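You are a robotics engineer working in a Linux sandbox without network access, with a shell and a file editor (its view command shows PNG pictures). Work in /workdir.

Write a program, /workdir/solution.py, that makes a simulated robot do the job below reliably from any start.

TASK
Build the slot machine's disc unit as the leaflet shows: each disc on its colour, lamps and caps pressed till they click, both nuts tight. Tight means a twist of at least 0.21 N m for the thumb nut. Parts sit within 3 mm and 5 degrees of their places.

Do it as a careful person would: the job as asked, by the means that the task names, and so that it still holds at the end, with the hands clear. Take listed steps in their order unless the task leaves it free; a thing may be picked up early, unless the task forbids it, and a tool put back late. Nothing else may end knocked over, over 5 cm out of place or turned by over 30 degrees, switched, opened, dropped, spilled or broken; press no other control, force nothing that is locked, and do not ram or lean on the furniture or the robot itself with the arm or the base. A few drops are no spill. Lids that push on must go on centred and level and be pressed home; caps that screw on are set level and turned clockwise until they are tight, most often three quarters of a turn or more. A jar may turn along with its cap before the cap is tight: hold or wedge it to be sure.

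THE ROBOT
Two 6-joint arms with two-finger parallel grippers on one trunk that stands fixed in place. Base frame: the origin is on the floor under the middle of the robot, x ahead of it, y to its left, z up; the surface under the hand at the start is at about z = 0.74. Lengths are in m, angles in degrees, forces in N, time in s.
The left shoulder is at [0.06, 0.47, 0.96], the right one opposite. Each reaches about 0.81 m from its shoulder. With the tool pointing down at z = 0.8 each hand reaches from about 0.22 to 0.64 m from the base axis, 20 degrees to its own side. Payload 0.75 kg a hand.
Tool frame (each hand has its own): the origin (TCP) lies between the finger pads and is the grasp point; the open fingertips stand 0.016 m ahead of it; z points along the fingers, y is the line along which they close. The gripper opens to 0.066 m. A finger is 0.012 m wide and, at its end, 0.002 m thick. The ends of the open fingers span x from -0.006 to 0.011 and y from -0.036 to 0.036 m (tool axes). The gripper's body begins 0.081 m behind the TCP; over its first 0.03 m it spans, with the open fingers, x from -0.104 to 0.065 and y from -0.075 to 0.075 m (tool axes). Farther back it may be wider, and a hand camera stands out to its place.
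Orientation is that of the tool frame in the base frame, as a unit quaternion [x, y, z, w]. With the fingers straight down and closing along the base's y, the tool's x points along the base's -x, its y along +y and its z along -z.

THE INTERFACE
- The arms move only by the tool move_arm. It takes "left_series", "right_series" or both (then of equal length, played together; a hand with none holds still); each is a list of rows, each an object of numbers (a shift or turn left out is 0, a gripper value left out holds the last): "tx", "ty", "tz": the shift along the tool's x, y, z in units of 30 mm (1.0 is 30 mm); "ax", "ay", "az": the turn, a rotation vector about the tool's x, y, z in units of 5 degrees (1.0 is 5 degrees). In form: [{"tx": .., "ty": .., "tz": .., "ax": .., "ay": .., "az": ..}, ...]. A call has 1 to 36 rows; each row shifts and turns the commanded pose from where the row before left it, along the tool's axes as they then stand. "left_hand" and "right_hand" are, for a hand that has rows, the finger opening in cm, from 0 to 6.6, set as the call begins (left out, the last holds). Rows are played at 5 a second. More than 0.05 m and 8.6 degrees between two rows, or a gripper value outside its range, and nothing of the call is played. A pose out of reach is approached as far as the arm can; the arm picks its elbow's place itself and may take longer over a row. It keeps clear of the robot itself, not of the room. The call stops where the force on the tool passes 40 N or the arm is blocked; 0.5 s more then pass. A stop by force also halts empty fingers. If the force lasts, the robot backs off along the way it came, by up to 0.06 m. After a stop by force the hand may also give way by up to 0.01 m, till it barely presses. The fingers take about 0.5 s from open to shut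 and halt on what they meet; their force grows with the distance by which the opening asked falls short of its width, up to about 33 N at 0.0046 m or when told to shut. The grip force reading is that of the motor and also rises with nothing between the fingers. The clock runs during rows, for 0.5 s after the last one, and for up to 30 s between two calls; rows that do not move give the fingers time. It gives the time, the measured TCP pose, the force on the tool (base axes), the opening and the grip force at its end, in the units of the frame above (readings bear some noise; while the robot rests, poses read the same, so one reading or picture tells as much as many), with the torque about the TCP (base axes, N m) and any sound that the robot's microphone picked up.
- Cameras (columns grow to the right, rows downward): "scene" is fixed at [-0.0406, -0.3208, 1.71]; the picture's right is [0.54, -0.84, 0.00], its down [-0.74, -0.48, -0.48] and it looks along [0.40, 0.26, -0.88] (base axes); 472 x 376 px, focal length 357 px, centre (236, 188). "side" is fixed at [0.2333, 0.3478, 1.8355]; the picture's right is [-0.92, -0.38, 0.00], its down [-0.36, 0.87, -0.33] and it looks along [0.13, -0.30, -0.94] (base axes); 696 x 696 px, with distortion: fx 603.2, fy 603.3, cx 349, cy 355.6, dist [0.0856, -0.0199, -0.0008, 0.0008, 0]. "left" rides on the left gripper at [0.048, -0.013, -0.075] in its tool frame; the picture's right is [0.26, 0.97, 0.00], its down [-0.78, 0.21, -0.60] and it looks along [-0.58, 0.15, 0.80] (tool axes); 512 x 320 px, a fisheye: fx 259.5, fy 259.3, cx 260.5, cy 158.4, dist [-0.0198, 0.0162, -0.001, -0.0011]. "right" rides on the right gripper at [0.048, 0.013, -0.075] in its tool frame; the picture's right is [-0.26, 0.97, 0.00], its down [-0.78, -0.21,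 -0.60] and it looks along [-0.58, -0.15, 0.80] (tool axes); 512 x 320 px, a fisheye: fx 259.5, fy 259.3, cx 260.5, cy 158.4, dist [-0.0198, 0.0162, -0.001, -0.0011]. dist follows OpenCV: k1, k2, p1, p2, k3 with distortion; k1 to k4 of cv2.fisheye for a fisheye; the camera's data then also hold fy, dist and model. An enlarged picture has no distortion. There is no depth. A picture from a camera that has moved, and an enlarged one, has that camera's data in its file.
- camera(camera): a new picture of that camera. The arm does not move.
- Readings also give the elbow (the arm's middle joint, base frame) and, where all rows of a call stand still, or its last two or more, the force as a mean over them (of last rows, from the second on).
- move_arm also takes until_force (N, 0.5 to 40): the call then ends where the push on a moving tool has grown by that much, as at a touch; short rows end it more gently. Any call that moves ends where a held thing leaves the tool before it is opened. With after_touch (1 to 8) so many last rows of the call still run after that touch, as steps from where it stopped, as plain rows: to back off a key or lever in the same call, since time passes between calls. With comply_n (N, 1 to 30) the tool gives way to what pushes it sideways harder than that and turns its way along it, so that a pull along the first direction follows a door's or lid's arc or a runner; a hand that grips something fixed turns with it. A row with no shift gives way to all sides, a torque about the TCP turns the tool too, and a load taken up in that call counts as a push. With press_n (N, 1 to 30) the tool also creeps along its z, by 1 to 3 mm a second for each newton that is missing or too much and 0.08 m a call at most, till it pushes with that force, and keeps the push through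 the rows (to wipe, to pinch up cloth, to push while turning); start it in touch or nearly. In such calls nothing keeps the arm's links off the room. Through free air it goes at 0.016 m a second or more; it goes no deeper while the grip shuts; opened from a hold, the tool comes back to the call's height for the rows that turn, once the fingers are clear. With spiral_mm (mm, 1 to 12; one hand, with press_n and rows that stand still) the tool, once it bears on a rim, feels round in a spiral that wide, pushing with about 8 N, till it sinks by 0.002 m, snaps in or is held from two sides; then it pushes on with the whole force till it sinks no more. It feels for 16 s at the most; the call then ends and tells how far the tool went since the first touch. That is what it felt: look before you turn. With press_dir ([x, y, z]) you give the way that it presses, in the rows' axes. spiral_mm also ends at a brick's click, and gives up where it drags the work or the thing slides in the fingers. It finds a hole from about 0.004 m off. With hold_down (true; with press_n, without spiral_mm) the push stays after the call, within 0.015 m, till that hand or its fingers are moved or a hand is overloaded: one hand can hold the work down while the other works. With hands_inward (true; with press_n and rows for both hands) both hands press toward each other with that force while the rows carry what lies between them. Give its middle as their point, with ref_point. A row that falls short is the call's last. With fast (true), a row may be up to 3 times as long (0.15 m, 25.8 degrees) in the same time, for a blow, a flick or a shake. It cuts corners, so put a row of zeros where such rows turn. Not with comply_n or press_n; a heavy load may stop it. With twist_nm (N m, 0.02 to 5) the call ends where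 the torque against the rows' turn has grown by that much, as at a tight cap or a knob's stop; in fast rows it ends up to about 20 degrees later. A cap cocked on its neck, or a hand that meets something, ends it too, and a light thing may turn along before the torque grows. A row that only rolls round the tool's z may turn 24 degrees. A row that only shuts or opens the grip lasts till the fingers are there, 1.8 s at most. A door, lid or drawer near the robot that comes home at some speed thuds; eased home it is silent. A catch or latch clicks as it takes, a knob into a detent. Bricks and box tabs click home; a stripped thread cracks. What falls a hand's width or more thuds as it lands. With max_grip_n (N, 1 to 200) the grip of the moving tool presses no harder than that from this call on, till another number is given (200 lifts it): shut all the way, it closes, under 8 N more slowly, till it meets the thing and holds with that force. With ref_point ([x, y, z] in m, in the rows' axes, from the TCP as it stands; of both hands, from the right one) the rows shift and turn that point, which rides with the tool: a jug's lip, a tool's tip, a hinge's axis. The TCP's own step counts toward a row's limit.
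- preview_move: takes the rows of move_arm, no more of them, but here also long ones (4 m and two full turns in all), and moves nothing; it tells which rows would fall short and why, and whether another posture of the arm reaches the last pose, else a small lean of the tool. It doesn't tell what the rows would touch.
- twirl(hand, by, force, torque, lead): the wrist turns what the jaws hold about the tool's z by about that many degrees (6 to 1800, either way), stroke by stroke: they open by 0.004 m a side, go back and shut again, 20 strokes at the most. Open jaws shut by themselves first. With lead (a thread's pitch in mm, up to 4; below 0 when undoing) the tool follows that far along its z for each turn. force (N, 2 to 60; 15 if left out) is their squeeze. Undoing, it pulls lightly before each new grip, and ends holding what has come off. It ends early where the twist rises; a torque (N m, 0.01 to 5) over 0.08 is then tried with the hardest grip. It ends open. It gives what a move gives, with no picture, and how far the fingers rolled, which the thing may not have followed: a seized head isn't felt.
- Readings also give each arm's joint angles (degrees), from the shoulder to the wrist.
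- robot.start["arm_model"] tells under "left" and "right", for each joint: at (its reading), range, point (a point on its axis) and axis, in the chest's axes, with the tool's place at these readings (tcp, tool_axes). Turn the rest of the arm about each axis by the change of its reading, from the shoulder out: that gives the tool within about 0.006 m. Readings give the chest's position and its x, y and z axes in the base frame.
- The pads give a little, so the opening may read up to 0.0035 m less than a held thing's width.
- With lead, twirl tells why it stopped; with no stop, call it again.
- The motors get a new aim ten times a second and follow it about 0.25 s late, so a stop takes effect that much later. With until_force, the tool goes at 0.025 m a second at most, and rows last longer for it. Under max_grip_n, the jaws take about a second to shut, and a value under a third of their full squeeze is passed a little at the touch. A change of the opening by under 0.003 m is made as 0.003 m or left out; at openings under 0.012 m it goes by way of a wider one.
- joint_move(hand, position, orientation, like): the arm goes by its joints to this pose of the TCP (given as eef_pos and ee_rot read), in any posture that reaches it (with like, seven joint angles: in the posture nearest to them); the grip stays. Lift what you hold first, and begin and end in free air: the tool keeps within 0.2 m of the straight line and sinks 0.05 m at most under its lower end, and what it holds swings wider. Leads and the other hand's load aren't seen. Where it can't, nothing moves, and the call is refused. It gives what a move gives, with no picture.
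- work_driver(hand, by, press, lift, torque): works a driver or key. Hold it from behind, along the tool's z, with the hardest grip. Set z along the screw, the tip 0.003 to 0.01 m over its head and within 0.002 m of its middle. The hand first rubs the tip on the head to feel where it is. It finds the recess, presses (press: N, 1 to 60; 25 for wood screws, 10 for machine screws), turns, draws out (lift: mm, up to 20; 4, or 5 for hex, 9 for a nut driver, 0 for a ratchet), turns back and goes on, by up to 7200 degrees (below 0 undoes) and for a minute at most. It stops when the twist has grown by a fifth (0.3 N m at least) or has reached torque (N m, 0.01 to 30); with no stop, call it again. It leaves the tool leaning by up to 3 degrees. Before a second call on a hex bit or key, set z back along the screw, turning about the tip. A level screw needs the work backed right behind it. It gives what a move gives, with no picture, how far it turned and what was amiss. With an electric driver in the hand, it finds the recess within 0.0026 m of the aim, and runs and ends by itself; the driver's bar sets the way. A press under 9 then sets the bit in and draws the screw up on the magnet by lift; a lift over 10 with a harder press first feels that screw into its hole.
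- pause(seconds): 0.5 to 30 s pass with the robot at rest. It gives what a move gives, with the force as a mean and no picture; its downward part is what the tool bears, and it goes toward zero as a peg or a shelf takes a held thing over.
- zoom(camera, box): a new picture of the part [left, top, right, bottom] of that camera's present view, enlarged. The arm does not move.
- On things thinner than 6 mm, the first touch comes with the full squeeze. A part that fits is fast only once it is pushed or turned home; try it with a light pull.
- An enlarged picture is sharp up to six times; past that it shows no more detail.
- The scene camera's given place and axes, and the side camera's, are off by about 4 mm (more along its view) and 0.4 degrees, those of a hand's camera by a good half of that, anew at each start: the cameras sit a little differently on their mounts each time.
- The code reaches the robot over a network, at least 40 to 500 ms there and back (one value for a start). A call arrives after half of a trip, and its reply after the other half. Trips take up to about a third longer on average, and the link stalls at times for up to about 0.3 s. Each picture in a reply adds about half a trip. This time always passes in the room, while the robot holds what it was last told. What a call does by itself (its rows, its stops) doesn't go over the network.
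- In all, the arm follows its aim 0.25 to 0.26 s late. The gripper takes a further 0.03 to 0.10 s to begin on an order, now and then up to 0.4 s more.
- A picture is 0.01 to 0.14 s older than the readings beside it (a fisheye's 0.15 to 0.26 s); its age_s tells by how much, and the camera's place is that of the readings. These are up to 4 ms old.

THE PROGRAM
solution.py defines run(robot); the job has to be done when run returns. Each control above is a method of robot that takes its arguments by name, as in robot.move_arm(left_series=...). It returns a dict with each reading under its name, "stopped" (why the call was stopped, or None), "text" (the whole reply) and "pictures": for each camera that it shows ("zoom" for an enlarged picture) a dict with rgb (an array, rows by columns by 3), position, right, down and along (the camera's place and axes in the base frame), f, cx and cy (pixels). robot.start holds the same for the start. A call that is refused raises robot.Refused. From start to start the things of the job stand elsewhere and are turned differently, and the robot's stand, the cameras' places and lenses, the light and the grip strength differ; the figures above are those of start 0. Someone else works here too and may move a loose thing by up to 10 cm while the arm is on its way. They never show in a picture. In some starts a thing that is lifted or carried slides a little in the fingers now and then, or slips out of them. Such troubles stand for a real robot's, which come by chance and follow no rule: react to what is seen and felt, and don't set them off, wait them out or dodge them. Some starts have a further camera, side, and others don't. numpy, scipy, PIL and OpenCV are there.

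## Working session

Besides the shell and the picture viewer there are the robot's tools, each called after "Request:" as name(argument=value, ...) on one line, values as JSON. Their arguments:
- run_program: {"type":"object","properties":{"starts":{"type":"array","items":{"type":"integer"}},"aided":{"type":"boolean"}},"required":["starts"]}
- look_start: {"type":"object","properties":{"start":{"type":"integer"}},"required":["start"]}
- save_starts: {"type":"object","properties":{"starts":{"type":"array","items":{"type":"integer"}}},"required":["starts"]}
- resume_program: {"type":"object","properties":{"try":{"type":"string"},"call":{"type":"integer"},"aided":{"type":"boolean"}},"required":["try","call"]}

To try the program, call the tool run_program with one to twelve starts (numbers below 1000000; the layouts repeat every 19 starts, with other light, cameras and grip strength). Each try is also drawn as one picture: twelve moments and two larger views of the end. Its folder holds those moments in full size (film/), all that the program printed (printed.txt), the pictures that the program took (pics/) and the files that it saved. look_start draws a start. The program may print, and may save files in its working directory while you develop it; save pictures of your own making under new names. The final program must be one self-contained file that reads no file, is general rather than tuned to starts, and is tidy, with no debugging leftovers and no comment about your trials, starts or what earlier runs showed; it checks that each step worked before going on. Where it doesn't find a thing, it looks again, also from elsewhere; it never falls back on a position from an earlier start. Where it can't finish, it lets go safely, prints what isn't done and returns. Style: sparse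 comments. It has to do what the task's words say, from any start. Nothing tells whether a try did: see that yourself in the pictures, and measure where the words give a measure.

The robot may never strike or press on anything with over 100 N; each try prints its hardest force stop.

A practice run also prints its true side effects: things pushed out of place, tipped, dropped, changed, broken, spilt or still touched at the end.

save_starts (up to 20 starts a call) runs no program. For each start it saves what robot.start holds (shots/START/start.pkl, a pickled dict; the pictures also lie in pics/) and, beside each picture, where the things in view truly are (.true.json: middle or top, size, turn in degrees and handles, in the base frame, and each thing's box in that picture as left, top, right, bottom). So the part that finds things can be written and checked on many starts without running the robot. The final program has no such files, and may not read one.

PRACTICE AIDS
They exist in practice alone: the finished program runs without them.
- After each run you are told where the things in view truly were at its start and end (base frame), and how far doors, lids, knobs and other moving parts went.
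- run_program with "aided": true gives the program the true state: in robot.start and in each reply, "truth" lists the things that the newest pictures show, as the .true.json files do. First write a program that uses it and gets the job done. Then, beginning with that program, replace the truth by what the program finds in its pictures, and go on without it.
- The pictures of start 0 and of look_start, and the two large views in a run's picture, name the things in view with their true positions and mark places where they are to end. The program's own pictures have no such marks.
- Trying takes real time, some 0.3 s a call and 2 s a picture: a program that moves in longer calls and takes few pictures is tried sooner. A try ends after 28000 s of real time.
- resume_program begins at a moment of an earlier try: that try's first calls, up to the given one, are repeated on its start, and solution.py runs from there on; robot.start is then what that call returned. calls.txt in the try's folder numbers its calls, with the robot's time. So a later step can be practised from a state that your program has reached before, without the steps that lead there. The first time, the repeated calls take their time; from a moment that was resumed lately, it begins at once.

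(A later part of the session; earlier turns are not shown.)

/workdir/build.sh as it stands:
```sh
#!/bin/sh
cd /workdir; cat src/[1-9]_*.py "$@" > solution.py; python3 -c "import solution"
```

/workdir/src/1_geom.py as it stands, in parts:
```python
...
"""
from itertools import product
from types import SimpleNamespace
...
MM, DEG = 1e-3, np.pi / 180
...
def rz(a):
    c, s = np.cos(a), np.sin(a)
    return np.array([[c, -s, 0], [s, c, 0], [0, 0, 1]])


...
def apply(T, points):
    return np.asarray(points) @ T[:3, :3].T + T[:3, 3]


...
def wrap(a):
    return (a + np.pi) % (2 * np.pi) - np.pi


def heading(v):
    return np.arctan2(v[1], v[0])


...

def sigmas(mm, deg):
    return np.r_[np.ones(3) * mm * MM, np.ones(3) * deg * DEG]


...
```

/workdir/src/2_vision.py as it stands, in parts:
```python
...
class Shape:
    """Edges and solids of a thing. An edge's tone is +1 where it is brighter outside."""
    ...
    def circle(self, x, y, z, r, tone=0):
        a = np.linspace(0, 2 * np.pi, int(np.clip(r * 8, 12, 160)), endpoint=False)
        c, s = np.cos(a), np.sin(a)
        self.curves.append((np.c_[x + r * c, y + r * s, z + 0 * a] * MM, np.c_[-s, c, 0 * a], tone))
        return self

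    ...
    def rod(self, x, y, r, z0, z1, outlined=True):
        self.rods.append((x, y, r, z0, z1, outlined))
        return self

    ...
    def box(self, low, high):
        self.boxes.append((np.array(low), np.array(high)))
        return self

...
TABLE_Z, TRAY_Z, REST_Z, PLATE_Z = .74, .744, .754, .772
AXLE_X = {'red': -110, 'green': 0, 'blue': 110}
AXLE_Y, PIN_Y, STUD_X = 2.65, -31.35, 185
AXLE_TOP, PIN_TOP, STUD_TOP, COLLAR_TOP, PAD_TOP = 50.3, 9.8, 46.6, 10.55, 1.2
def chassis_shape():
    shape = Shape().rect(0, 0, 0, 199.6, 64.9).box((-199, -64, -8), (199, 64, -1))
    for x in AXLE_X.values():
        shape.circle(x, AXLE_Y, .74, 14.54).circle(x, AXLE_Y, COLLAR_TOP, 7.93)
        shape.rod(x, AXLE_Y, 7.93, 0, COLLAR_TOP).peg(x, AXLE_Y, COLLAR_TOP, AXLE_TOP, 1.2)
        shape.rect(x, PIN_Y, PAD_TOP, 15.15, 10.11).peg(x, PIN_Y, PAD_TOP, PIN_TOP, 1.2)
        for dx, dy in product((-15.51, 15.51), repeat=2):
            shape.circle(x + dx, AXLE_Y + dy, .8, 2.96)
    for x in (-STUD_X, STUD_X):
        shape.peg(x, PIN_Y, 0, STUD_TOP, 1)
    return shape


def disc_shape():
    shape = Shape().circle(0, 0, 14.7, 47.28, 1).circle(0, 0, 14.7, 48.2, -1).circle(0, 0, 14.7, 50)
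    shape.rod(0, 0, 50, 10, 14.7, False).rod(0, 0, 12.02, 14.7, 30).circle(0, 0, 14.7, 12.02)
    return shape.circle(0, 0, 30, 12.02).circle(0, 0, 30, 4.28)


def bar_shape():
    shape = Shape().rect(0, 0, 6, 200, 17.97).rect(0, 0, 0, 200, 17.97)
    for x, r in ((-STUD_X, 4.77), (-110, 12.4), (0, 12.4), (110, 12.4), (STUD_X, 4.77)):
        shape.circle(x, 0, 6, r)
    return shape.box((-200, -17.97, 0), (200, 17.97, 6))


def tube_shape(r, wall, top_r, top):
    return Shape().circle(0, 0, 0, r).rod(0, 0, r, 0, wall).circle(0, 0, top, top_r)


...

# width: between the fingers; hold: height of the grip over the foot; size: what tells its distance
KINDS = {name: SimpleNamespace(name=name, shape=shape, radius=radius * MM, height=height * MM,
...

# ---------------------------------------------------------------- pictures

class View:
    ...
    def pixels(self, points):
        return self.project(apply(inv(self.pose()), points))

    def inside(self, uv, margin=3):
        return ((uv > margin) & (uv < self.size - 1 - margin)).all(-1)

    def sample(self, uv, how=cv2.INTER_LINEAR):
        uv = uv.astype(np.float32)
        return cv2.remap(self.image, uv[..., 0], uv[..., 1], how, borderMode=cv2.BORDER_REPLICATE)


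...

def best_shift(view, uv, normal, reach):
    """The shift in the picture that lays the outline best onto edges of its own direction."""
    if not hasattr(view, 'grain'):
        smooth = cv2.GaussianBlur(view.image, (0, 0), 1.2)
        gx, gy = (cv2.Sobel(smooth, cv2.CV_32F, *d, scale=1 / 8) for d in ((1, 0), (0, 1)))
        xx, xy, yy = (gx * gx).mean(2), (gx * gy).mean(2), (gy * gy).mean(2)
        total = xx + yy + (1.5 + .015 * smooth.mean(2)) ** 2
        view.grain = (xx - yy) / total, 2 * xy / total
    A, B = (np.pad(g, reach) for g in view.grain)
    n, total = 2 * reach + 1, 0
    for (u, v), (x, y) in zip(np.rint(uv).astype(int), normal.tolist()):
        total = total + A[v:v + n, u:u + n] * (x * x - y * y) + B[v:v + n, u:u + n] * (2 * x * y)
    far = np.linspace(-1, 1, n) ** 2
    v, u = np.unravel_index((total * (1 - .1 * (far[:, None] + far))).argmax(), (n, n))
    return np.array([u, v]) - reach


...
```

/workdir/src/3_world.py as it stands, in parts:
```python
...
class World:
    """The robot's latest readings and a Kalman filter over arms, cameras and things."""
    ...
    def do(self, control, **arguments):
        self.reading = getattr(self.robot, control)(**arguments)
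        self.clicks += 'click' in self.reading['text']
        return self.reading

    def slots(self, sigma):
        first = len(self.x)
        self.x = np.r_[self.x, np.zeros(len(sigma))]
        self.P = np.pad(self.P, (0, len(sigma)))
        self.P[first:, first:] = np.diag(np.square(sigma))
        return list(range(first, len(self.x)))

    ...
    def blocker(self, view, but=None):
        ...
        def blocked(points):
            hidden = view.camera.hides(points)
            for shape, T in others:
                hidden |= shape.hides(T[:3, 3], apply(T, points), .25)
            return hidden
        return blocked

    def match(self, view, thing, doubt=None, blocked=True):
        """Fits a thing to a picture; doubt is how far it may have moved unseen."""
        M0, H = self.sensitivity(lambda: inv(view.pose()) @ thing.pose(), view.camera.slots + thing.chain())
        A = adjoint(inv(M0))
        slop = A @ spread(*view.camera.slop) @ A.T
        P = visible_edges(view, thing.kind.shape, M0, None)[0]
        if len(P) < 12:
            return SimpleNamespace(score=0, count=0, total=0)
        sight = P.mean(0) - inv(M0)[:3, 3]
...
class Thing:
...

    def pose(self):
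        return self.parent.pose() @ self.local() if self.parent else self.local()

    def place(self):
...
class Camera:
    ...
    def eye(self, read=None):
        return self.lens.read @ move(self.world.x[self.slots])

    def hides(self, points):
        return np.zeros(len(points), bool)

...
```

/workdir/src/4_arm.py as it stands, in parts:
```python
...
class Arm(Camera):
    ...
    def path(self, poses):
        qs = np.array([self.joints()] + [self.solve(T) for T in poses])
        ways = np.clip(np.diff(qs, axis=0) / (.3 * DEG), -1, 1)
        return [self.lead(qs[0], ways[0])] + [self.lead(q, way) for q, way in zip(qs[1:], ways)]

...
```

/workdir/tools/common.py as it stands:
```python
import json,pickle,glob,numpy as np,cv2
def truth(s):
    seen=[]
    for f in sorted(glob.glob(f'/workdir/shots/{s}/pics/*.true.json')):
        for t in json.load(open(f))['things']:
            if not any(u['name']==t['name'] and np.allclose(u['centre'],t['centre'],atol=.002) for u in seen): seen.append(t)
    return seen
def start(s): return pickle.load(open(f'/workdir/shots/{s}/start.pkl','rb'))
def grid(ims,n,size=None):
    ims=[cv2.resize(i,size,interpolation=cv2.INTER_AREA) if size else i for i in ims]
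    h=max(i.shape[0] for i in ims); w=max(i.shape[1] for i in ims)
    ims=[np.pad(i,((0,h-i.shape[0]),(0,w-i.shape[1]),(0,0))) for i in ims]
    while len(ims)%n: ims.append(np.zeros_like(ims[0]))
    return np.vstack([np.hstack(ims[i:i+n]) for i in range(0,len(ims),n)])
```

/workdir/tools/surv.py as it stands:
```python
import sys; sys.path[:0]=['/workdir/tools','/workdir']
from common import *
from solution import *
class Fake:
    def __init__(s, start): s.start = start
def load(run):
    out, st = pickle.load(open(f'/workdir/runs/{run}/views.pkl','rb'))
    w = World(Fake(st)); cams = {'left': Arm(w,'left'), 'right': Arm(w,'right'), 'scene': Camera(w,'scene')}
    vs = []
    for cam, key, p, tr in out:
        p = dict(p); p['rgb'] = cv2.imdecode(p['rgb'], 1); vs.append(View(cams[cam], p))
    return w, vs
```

View /tmp/a.png

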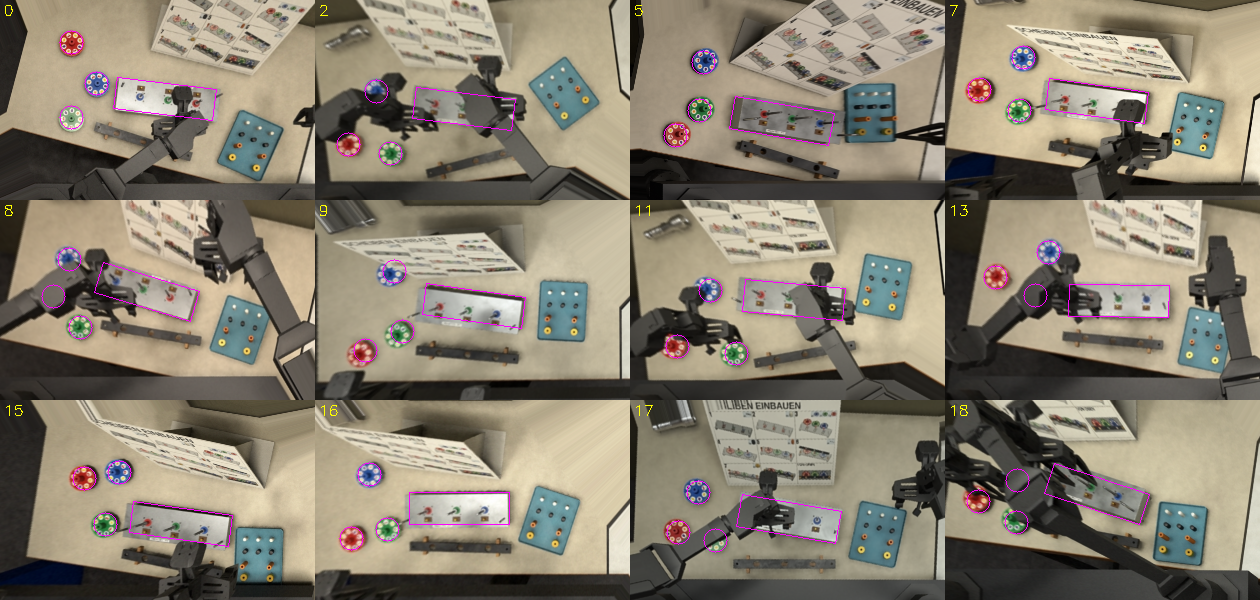

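```bash
cd /workdir && python3 - <<'EOF'
import sys; sys.path.insert(0,'/workdir/tools')
from surv import *
xs=np.arange(.12,.22,.002); zs=np.arange(.76,.88,.002); tot=np.zeros((len(zs),len(xs)))
ys=np.linspace(-.35,.35,60)
for s in range(19):
    w=World(Fake(start(s)))
    for n in ('scene','side'):
        v=Camera(w,n).lens
        g=np.log(v.image.mean(2)+10); G=np.hypot(cv2.Sobel(g,5,1,0),cv2.Sobel(g,5,0,1))
        Z,X,Y=np.meshgrid(zs,xs,ys,indexing='ij'); uv=v.pixels(np.stack([X,Y,Z],-1).reshape(-1,60,3)).astype('f')
        tot+=np.median(cv2.remap(G,uv[...,0],uv[...,1],1),1).reshape(tot.shape)
i,j=np.unravel_index(tot.argmax(),tot.shape); print(zs[i],xs[j])
cv2.imwrite('/tmp/a.png',cv2.resize((tot[::-1]/tot.max()*255).astype(np.uint8),None,fx=5,fy=5,interpolation=0))
EOF
```

```text
0.8320000000000001 0.17800000000000005
```

View /tmp/a.png

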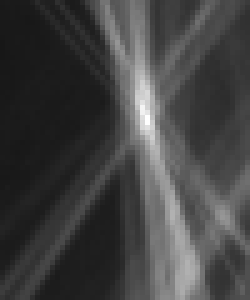

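```bash
cd /workdir && python3 - <<'EOF'
import sys; sys.path.insert(0,'/workdir/tools')
from surv import *
for s in range(19):
    T=truth(s); b=[t for t in T if t['name']=='window bar'][0]; c=[t for t in T if t['name']=='disc chassis'][0]
    d=np.array([np.cos(b['yaw']*DEG),np.sin(b['yaw']*DEG)]); d*=np.sign(d[1])
    print(s,b['yaw'],[np.round(b['centre'][:2]+d*k,3).tolist() for k in (.17,0,-.17)],c['centre'][:2],c['yaw'], min(t['centre'][0] for t in T if t['name']=='fruit disc'))
w,vs=load('019_start110'); v=vs[4]
im=(255*(v.rgb[...,::-1]/255.)**.5).astype(np.uint8); cv2.imwrite('/tmp/a.png',cv2.resize(im[:160,:300],None,fx=3,fy=3,interpolation=2))
EOF
```

```text
0 -107.0 [[0.39, 0.255], [0.34, 0.092], [0.29, -0.071]] [0.503, -0.001] 83.0 0.429
1 -77.0 [[0.257, 0.339], [0.295, 0.173], [0.333, 0.007]] [0.459, 0.101] -85.0 0.387
2 -75.0 [[0.213, 0.183], [0.257, 0.019], [0.301, -0.145]] [0.461, 0.061] -97.0 0.286
3 -101.0 [[0.335, 0.283], [0.303, 0.116], [0.271, -0.051]] [0.478, 0.107] -110.0 0.465
4 -101.0 [[0.332, 0.127], [0.3, -0.04], [0.268, -0.207]] [0.495, -0.019] -96.0 0.373
5 -107.0 [[0.308, 0.205], [0.258, 0.042], [0.208, -0.121]] [0.414, 0.052] -100.0 0.36
6 -77.0 [[0.273, 0.06], [0.311, -0.106], [0.349, -0.272]] [0.472, -0.058] -83.0 0.248
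7 -101.0 [[0.319, 0.206], [0.287, 0.039], [0.255, -0.128]] [0.493, 0.049] -98.0 0.457
8 -100.0 [[0.395, 0.216], [0.365, 0.049], [0.335, -0.118]] [0.531, 0.072] 73.0 0.391
9 -96.0 [[0.316, 0.206], [0.298, 0.037], [0.28, -0.132]] [0.474, 0.023] -98.0 0.3
10 -92.0 [[0.26, 0.098], [0.254, -0.072], [0.248, -0.242]] [0.413, -0.095] -96.0 0.338
11 -80.0 [[0.254, 0.118], [0.284, -0.049], [0.314, -0.216]] [0.498, 0.004] -95.0 0.285
12 -106.0 [[0.308, 0.174], [0.261, 0.011], [0.214, -0.152]] [0.418, -0.034] -94.0 0.456
13 -95.0 [[0.352, 0.159], [0.337, -0.01], [0.322, -0.179]] [0.493, -0.036] -91.0 0.519
14 -90.0 [[0.22, 0.286], [0.22, 0.116], [0.22, -0.054]] [0.361, 0.062] -84.0 0.25
15 -102.0 [[0.286, 0.127], [0.251, -0.039], [0.216, -0.205]] [0.402, -0.066] -98.0 0.401
16 -92.0 [[0.321, 0.248], [0.315, 0.078], [0.309, -0.092]] [0.465, 0.082] -90.0 0.346
17 -90.0 [[0.243, 0.21], [0.243, 0.04], [0.243, -0.13]] [0.424, 0.022] -100.0 0.34
18 -100.0 [[0.382, 0.243], [0.352, 0.076], [0.322, -0.091]] [0.522, 0.049] -108.0 0.411
```

View /tmp/a.png

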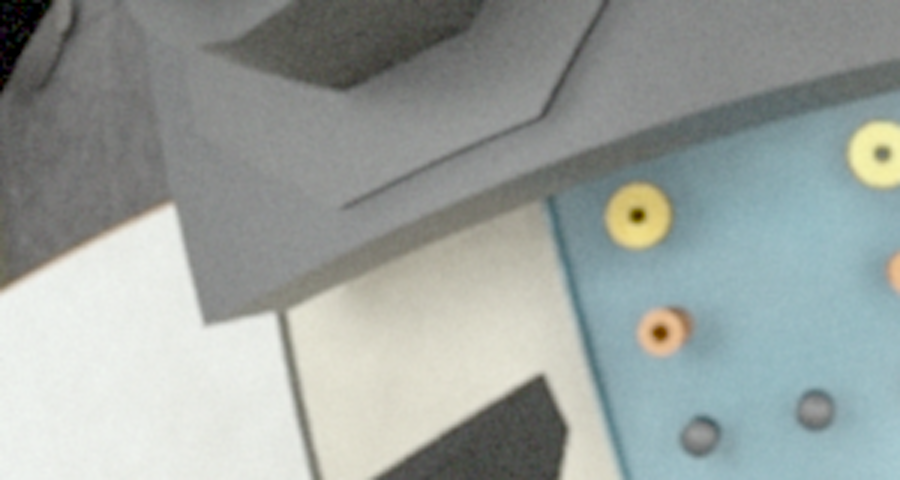

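```bash
cd /workdir && python3 - <<'EOF'
import re
p='src/2_vision.py'; s=open(p).read()
s=s.replace('''        return hidden


TABLE_Z''','''        return hidden

    def distance(self, points):
        """How near the points come to the solids, or to the room under them."""
        P = points / MM
        gaps = [(norm(P[:, :2] - (x, y), axis=1) - r, P[:, 2] - top) for x, y, r, _, top, _ in self.rods]
        gaps += [(norm((P - P.clip(low, high))[:, :2], axis=1), P[:, 2] - high[2]) for low, high in self.boxes]
        return norm(np.maximum(gaps, 0), axis=1).min() * MM


TABLE_Z''')
s=s.replace("AXLE_X = {'red': -110, 'green': 0, 'blue': 110}\nAXLE_Y, PIN_Y, STUD_X = 2.65, -31.35, 185","AXLE_X, AXLE_Y, PIN_Y, STUD_X = (-110, 0, 110), 2.65, -31.35, 185")
s=s.replace("for x in AXLE_X.values():","for x in AXLE_X:")
i=s.index("# width: between"); j=s.index("# ---------------------------------------------------------------- pictures")
s=s[:i]+'''
class Kind:
    """rim: height of its widest outline; hold: of the grip; size: the length that tells its distance."""

    def __init__(self, name, shape, count=0, ground=TRAY_Z, **mm):
        self.name, self.shape, self.count, self.ground = name, shape, count, ground
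        vars(self).update({key: value * MM for key, value in mm.items()})


CHASSIS = Kind('chassis', chassis_shape(), 1, PLATE_Z, radius=210, height=50, rim=0, size=60)
BAR = Kind('bar', bar_shape(), 1, REST_Z, radius=200, height=6, rim=6, size=15, width=36, hold=3)
DISC = Kind('disc', disc_shape(), 3, TABLE_Z, radius=50, height=30, rim=14.7, size=30, width=24, hold=23.5)
LAMP = Kind('lamp', tube_shape(7.5, 14.3, 6, 16.7), 3, radius=7.5, height=18, rim=14, size=7, width=15, hold=11)
CAP = Kind('cap', tube_shape(8.47, 14.05, 8.47, 14.05), 3, radius=8.5, height=16, rim=14, size=7, width=17, hold=9.5)
SPACER = Kind('spacer', tube_shape(8.98, 28.05, 8.98, 28.05).circle(0, 0, 28.05, 4.4), 2,
              radius=9, height=28, rim=28, size=9, width=18, hold=19)
NUT = Kind('nut', Shape().circle(0, 0, 14.6, 13.1).circle(0, 0, 14.6, 4.33).rod(0, 0, 13, 0, 14.6, False), 2,
           radius=13.5, height=15, rim=14.6, size=10, width=28, hold=9)
REST = Kind('rest', Shape().box((-151, -10, -14), (151, 10, -6)).box((-151, -35, -14), (-139, 35, -1))
            .box((139, -35, -14), (151, 35, -1)), radius=155)
STAND = Shape().box((-500, -600, 790), (180, 600, 833))
for base_y in (-470, 470):
    STAND.rod(60, base_y, 100, 833, 850).rod(60, base_y, 70, 850, 1000)


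'''+s[j:]
old=s[s.index("def best_shift"):s.index("    A, B = (np.pad(g, reach)")]
s=s.replace(old,'''def grain(image):
    """The direction of the edge at each pixel, as cosine and sine of twice its normal's angle."""
    smooth = cv2.GaussianBlur(image, (0, 0), 1.2)
    gx, gy = (cv2.Sobel(smooth, cv2.CV_32F, *d, scale=1 / 8) for d in ((1, 0), (0, 1)))
    xx, xy, yy = (gx * gx).mean(2), (gx * gy).mean(2), (gy * gy).mean(2)
    total = xx + yy + (1.5 + .015 * smooth.mean(2)) ** 2
    return (xx - yy) / total, 2 * xy / total


def best_shift(view, uv, normal, reach):
    """The shift in the picture that lays the outline best onto edges of its own direction."""
''')
s=s.replace('''    def pose(self):
        return self.camera.eye(self.read)
''','''    @cached_property
    def grain(self):
        return grain(self.image)

    def pose(self):
        return self.camera.eye(self.read)
''')
open(p,'w').write(s)
p='src/1_geom.py'; s=open(p).read()
s=s.replace("from itertools import product","from functools import cached_property\nfrom itertools import chain, permutations, product")
s=s.replace('''def sigmas(''','''def ring(radius, z, n=24):
    a = np.linspace(0, 2 * np.pi, n, endpoint=False)
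    return np.c_[radius * np.cos(a), radius * np.sin(a), z + 0 * a]


def sigmas(''')
open(p,'w').write(s)
p='src/3_world.py'; s=open(p).read()
s=s.replace("self.clicks += 'click' in self.reading['text']","self.clicks += any(word in str(self.reading.get('heard')) for word in ('snap', 'click'))")
s=s.replace('''    def slots(self, sigma):''','''    def all(self, kind):
        return [thing for thing in self.things if thing.kind is kind]

    def slots(self, sigma):''')
open(p,'w').write(s)
EOF
cat > src/5_find.py <<'EOF'
# ---------------------------------------------------------------- finding things

COLOURS = 'red', 'green', 'blue'
HUES = {'red': (0, 14), 'spacer': (25, 12), 'nut': (49, 13), 'green': (130, 40), 'blue': (224, 20)}
LOOKOUTS = ((.3, .36, -15), (.27, .08, -15), (.42, .38, 0), (.24, .46, -20), (.42, .2, 0), (.24, .26, -20),
            (.42, .54, 0))


def coloured(rgb, name):
    hue, saturation, value = cv2.split(cv2.cvtColor(rgb / 255, cv2.COLOR_RGB2HSV))
    if name == 'lamp':
        return (saturation < .3) & (value > .5)
    if name == 'cap':
        return (saturation < .4) & (value < .55)
    middle, width = HUES[name]
    return (saturation > .3) & (np.abs((hue - middle + 180) % 360 - 180) < width)


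def share_coloured(view, points, name):
    uv = view.pixels(points)[None]
    return (coloured(view.sample(uv), name) & view.inside(uv)).mean()


def likely_poses(view, kind, count):
    """Lays the picture flat at the height of a kind's rim, and seeks that outline in it."""
    cell = .003 if kind.radius > .03 else .0015
    X, Y = np.meshgrid(np.arange(.15, .85, cell), np.arange(-.7, .7, cell))
    uv = view.pixels(np.dstack([X, Y, 0 * X + kind.ground + kind.rim]))
    flat = view.sample(uv)
    A, B = (g * view.inside(uv) for g in grain(flat))
    oblong = kind in (CHASSIS, BAR)
    shape = kind.shape if oblong else Shape().circle(0, 0, kind.rim / MM, kind.radius / MM)
    P, D = (np.vstack(v) for v in zip(*[c[:2] for c in shape.curves if abs(c[0][0, 2] - kind.rim) < .002]))
    half = int(kind.radius / cell) + 3
    score, yaws = np.zeros(X.shape, np.float32), np.zeros(X.shape)
    for yaw in np.arange(0, {CHASSIS: 360, BAR: 180}.get(kind, 1), 2) * DEG:
        i, j = np.rint(P @ rz(yaw).T / cell + half).astype(int).T[:2]
        kernels = np.zeros((2, 2 * half + 1, 2 * half + 1), np.float32)
        angle = 2 * (heading(D.T) + yaw) + np.pi
        kernels[:, j, i] = np.cos(angle), np.sin(angle)
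        here = (cv2.filter2D(A, -1, kernels[0]) + cv2.filter2D(B, -1, kernels[1])) / (kernels ** 2).sum()
        yaws[here > score] = yaw
        score = np.maximum(score, here)
    if not oblong:
        tinted = np.any([coloured(flat, name) for name in (COLOURS if kind is DISC else [kind.name])], 0)
        score *= np.sqrt(cv2.GaussianBlur(tinted.astype(np.float32), (0, 0), .4 * kind.radius / cell))
    for _ in range(count):
        at = np.unravel_index(score.argmax(), X.shape)
        if score[at] < .15:
            break
        likely_poses.last = score[at]
        yield pose(rz(yaws[at]), (X[at], Y[at], kind.ground))
        score[np.hypot(X - X[at], Y - Y[at]) < min(2 * kind.radius, .06)] = 0


EOF
./build.sh; cat > /tmp/t.py <<'EOF'
import sys,time; sys.path.insert(0,'/workdir/tools')
from surv import *
N={'disc chassis': CHASSIS, 'fruit disc': DISC, 'window bar': BAR, 'spacer': SPACER, 'lamp': LAMP, 'hub cap': CAP, 'thumb nut': NUT}
for s in (100,103,106,107,110,113):
    w,vs=load('019_start%d'%s); T=truth(s%19)
    for vi,kinds in ((0,[DISC]),(1,[DISC]),(2,[BAR,CHASSIS]),(3,[LAMP,CAP,SPACER,NUT]),(4,[LAMP,CAP,SPACER,NUT]),(5,[BAR,LAMP,CAP,NUT,SPACER]),(-1,[CHASSIS,BAR,DISC]),(6,[LAMP,CAP,SPACER,NUT])):
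        v=vs[vi] if vi>=0 else vs[-1].camera.lens; o=''
        for k in kinds:
            t0=time.time(); o+=' | '+k.name
            for P in likely_poses(v,k,k.count+2):
                d,t=min(((norm(P[:2,3]-t['centre'][:2]),t) for t in T if N.get(t['name']) is k),key=lambda a:a[0])
                hid=v.camera.hides(apply(inv(v.pose())@P,ring(k.radius,k.rim))).mean()>.2 and k.radius<.1
                ok=d<.035 and (k is not CHASSIS or abs(wrap(heading(P[:,0])-t['yaw']*DEG))<.2)
                o+=' %s%.0f'%('+' if ok else 'h' if hid else '-',100*likely_poses.last)
        print(s,vi,o)
EOF
time python3 /tmp/t.py
```

```text
100 0  | disc +71 +61 +38
100 1  | disc +72 +71 +52
100 2  | bar +57 -49 -45 | chassis +36 -35 -29
100 3  | lamp +94 +94 -43 h34 h34 | cap +86 +79 +73 h49 h45 | spacer +91 +86 h37 +29 | nut h25 h24 h23 h20
100 4  | lamp +92 +91 +91 h41 +35 | cap +76 +74 +70 -44 +40 | spacer +85 +83 +62 +51 | nut +94 +24 h16
100 5  | bar +64 -52 -48 | lamp +89 -57 +52 h48 -45 | cap +70 -62 -61 -57 -51 | nut -35 -27 h20 h20 | spacer -62 -55 h52 -49
100 -1  | chassis +63 -35 -34 | bar -53 -44 +40 | disc +63 +53 +51
100 6  | lamp +93 +91 +90 -63 -51 | cap +78 +77 +77 -64 +58 | spacer +82 +76 -63 -62 | nut +87 +86 -47 -33
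103 0  | disc +78 +73 +25 -19
103 1  | disc -75 -68 -50 -39
103 2  | bar -57 -51 -50 | chassis -31 -26 -23
103 3  | lamp +95 +94 +93 h50 h37 | cap +82 +52 -40 -36 -34 | spacer -62 | nut -37 h30 h30 h26
103 4  | lamp +93 +93 +93 h50 h40 | cap +79 +78 +73 -64 -51 | spacer +85 +75 +42 h37 | nut +94 -29 h27 h20
103 5  | bar -44 -44 -43 | lamp +81 +71 -51 -45 -42 | cap -69 -59 -49 h48 -46 | nut +92 -37 -32 h25 | spacer -57 -51 -49 -40
103 -1  | chassis +51 -35 -32 | bar +65 -44 -42 | disc +60 +55 +21
103 6  | lamp +93 +92 +92 -75 -72 | cap +79 +78 +78 -58 -58 | spacer +87 +86 +66 +59 | nut +93 +92 -44 -32
106 0  | disc +57 +31
106 1  | disc +75 +70
106 2  | bar +68 -51 -49 | chassis +39 -32 -32
106 3  | lamp +91 +90 +87 h51 -51 | cap +82 +80 +78 -47 h37 | spacer +81 -60 -23 | nut +92 +92 -42
106 4  | lamp +79 +77 +74 +49 h40 | cap +77 +75 +73 +69 -58 | spacer +64 h63 +62 +59 | nut +89 +89 h39 h30
106 5  | bar +57 -47 -45 | lamp +77 +76 -70 -66 -65 | cap -70 -68 -65 +59 +55 | nut +84 -39 h36 -33 | spacer -57 +55 -54 -52
106 -1  | chassis +62 -36 -34 | bar +65 -56 -55 | disc +57 +53 +36
106 6  | lamp +71 -66 -59 -58 -54 | cap +74 +74 +74 -67 -64 | spacer +88 +86 -67 +63 | nut +95 +92 -35 -34
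107 0  | disc +69 +52 +31
107 1  | disc +69 +69 +44
107 2  | bar +63 -58 -53 | chassis -23 -23 -23
107 3  | lamp -72 -49 -44 -44 -44 | cap -52 -52 -48 -44 -43 | spacer h47 -42 h34 -32 | nut -39 -23 -20 -18
107 4  | lamp +94 +94 +92 h68 -56 | cap +89 +88 +84 -63 -62 | spacer +91 +90 -48 -41 | nut +96 +95 -31 -26
107 5  | bar +60 -46 -44 | lamp h90 +89 -64 -64 -63 | cap -71 +69 +68 -67 -62 | nut +93 +88 -66 -35 | spacer +77 +67 -64 -60
107 -1  | chassis +63 -38 -38 | bar +63 -49 -48 | disc
107 6  | lamp +93 +93 +93 -60 -58 | cap +74 +71 +70 -58 -57 | spacer +89 +88 +65 -64 | nut +93 +71 -27 -26
110 0  | disc +70 +33
110 1  | disc +64 +38 +22
110 2  | bar +69 -50 -48 | chassis -26 -26 +25
110 3  | lamp -74 -52 -50 h49 -44 | cap -59 -49 -46 -46 -44 | spacer -34 h27 | nut -19
110 4  | lamp +94 +92 +92 h47 h46 | cap +91 +91 +85 -70 -66 | spacer +91 +87 -48 -41 | nut +95 +95 -28 -25
110 5  | bar +70 -48 -44 | lamp h71 -52 -52 -50 -43 | cap -73 +67 +66 +64 -62 | nut +93 +86 -42 -38 | spacer +77 +63 +59 -53
110 -1  | chassis +40 -26 -24 | bar -36 -35 -34 | disc +66 +65 +55
110 6  | lamp +94 +94 +94 -48 -46 | cap +75 +73 +72 -55 -51 | spacer +88 +86 -57 -56 | nut +48 +34 -26 -25
113 0  | disc +72 +38 +33
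113 1  | disc +67 +59 +52 -24
113 2  | bar -49 -44 -43 | chassis +30 -28 -25
113 3  | lamp +94 +94 +94 -49 -40 | cap h55 h52 h50 h47 h41 | spacer -63 h22 h17 | nut -34 h21
113 4  | lamp +91 +91 +91 -49 -34 | cap +73 +73 -49 h48 -47 | spacer +84 h31 h28 h26 | nut +54 h21 h19 h18
113 5  | bar -46 -45 -44 | lamp +90 -42 h42 +35 h33 | cap +73 -72 -51 -49 +45 | nut +91 +52 -35 -28 | spacer -54 -52 -48 -44
113 -1  | chassis +41 -30 -27 | bar -54 -53 -45 | disc +72 +68 +62
113 6  | lamp +91 +91 +91 -46 -35 | cap +77 +75 +74 +57 -56 | spacer +87 +86 -57 -56 | nut +82 +81 -21 -17
real	0m41.240s
user	0m41.133s
sys	0m0.532s
```

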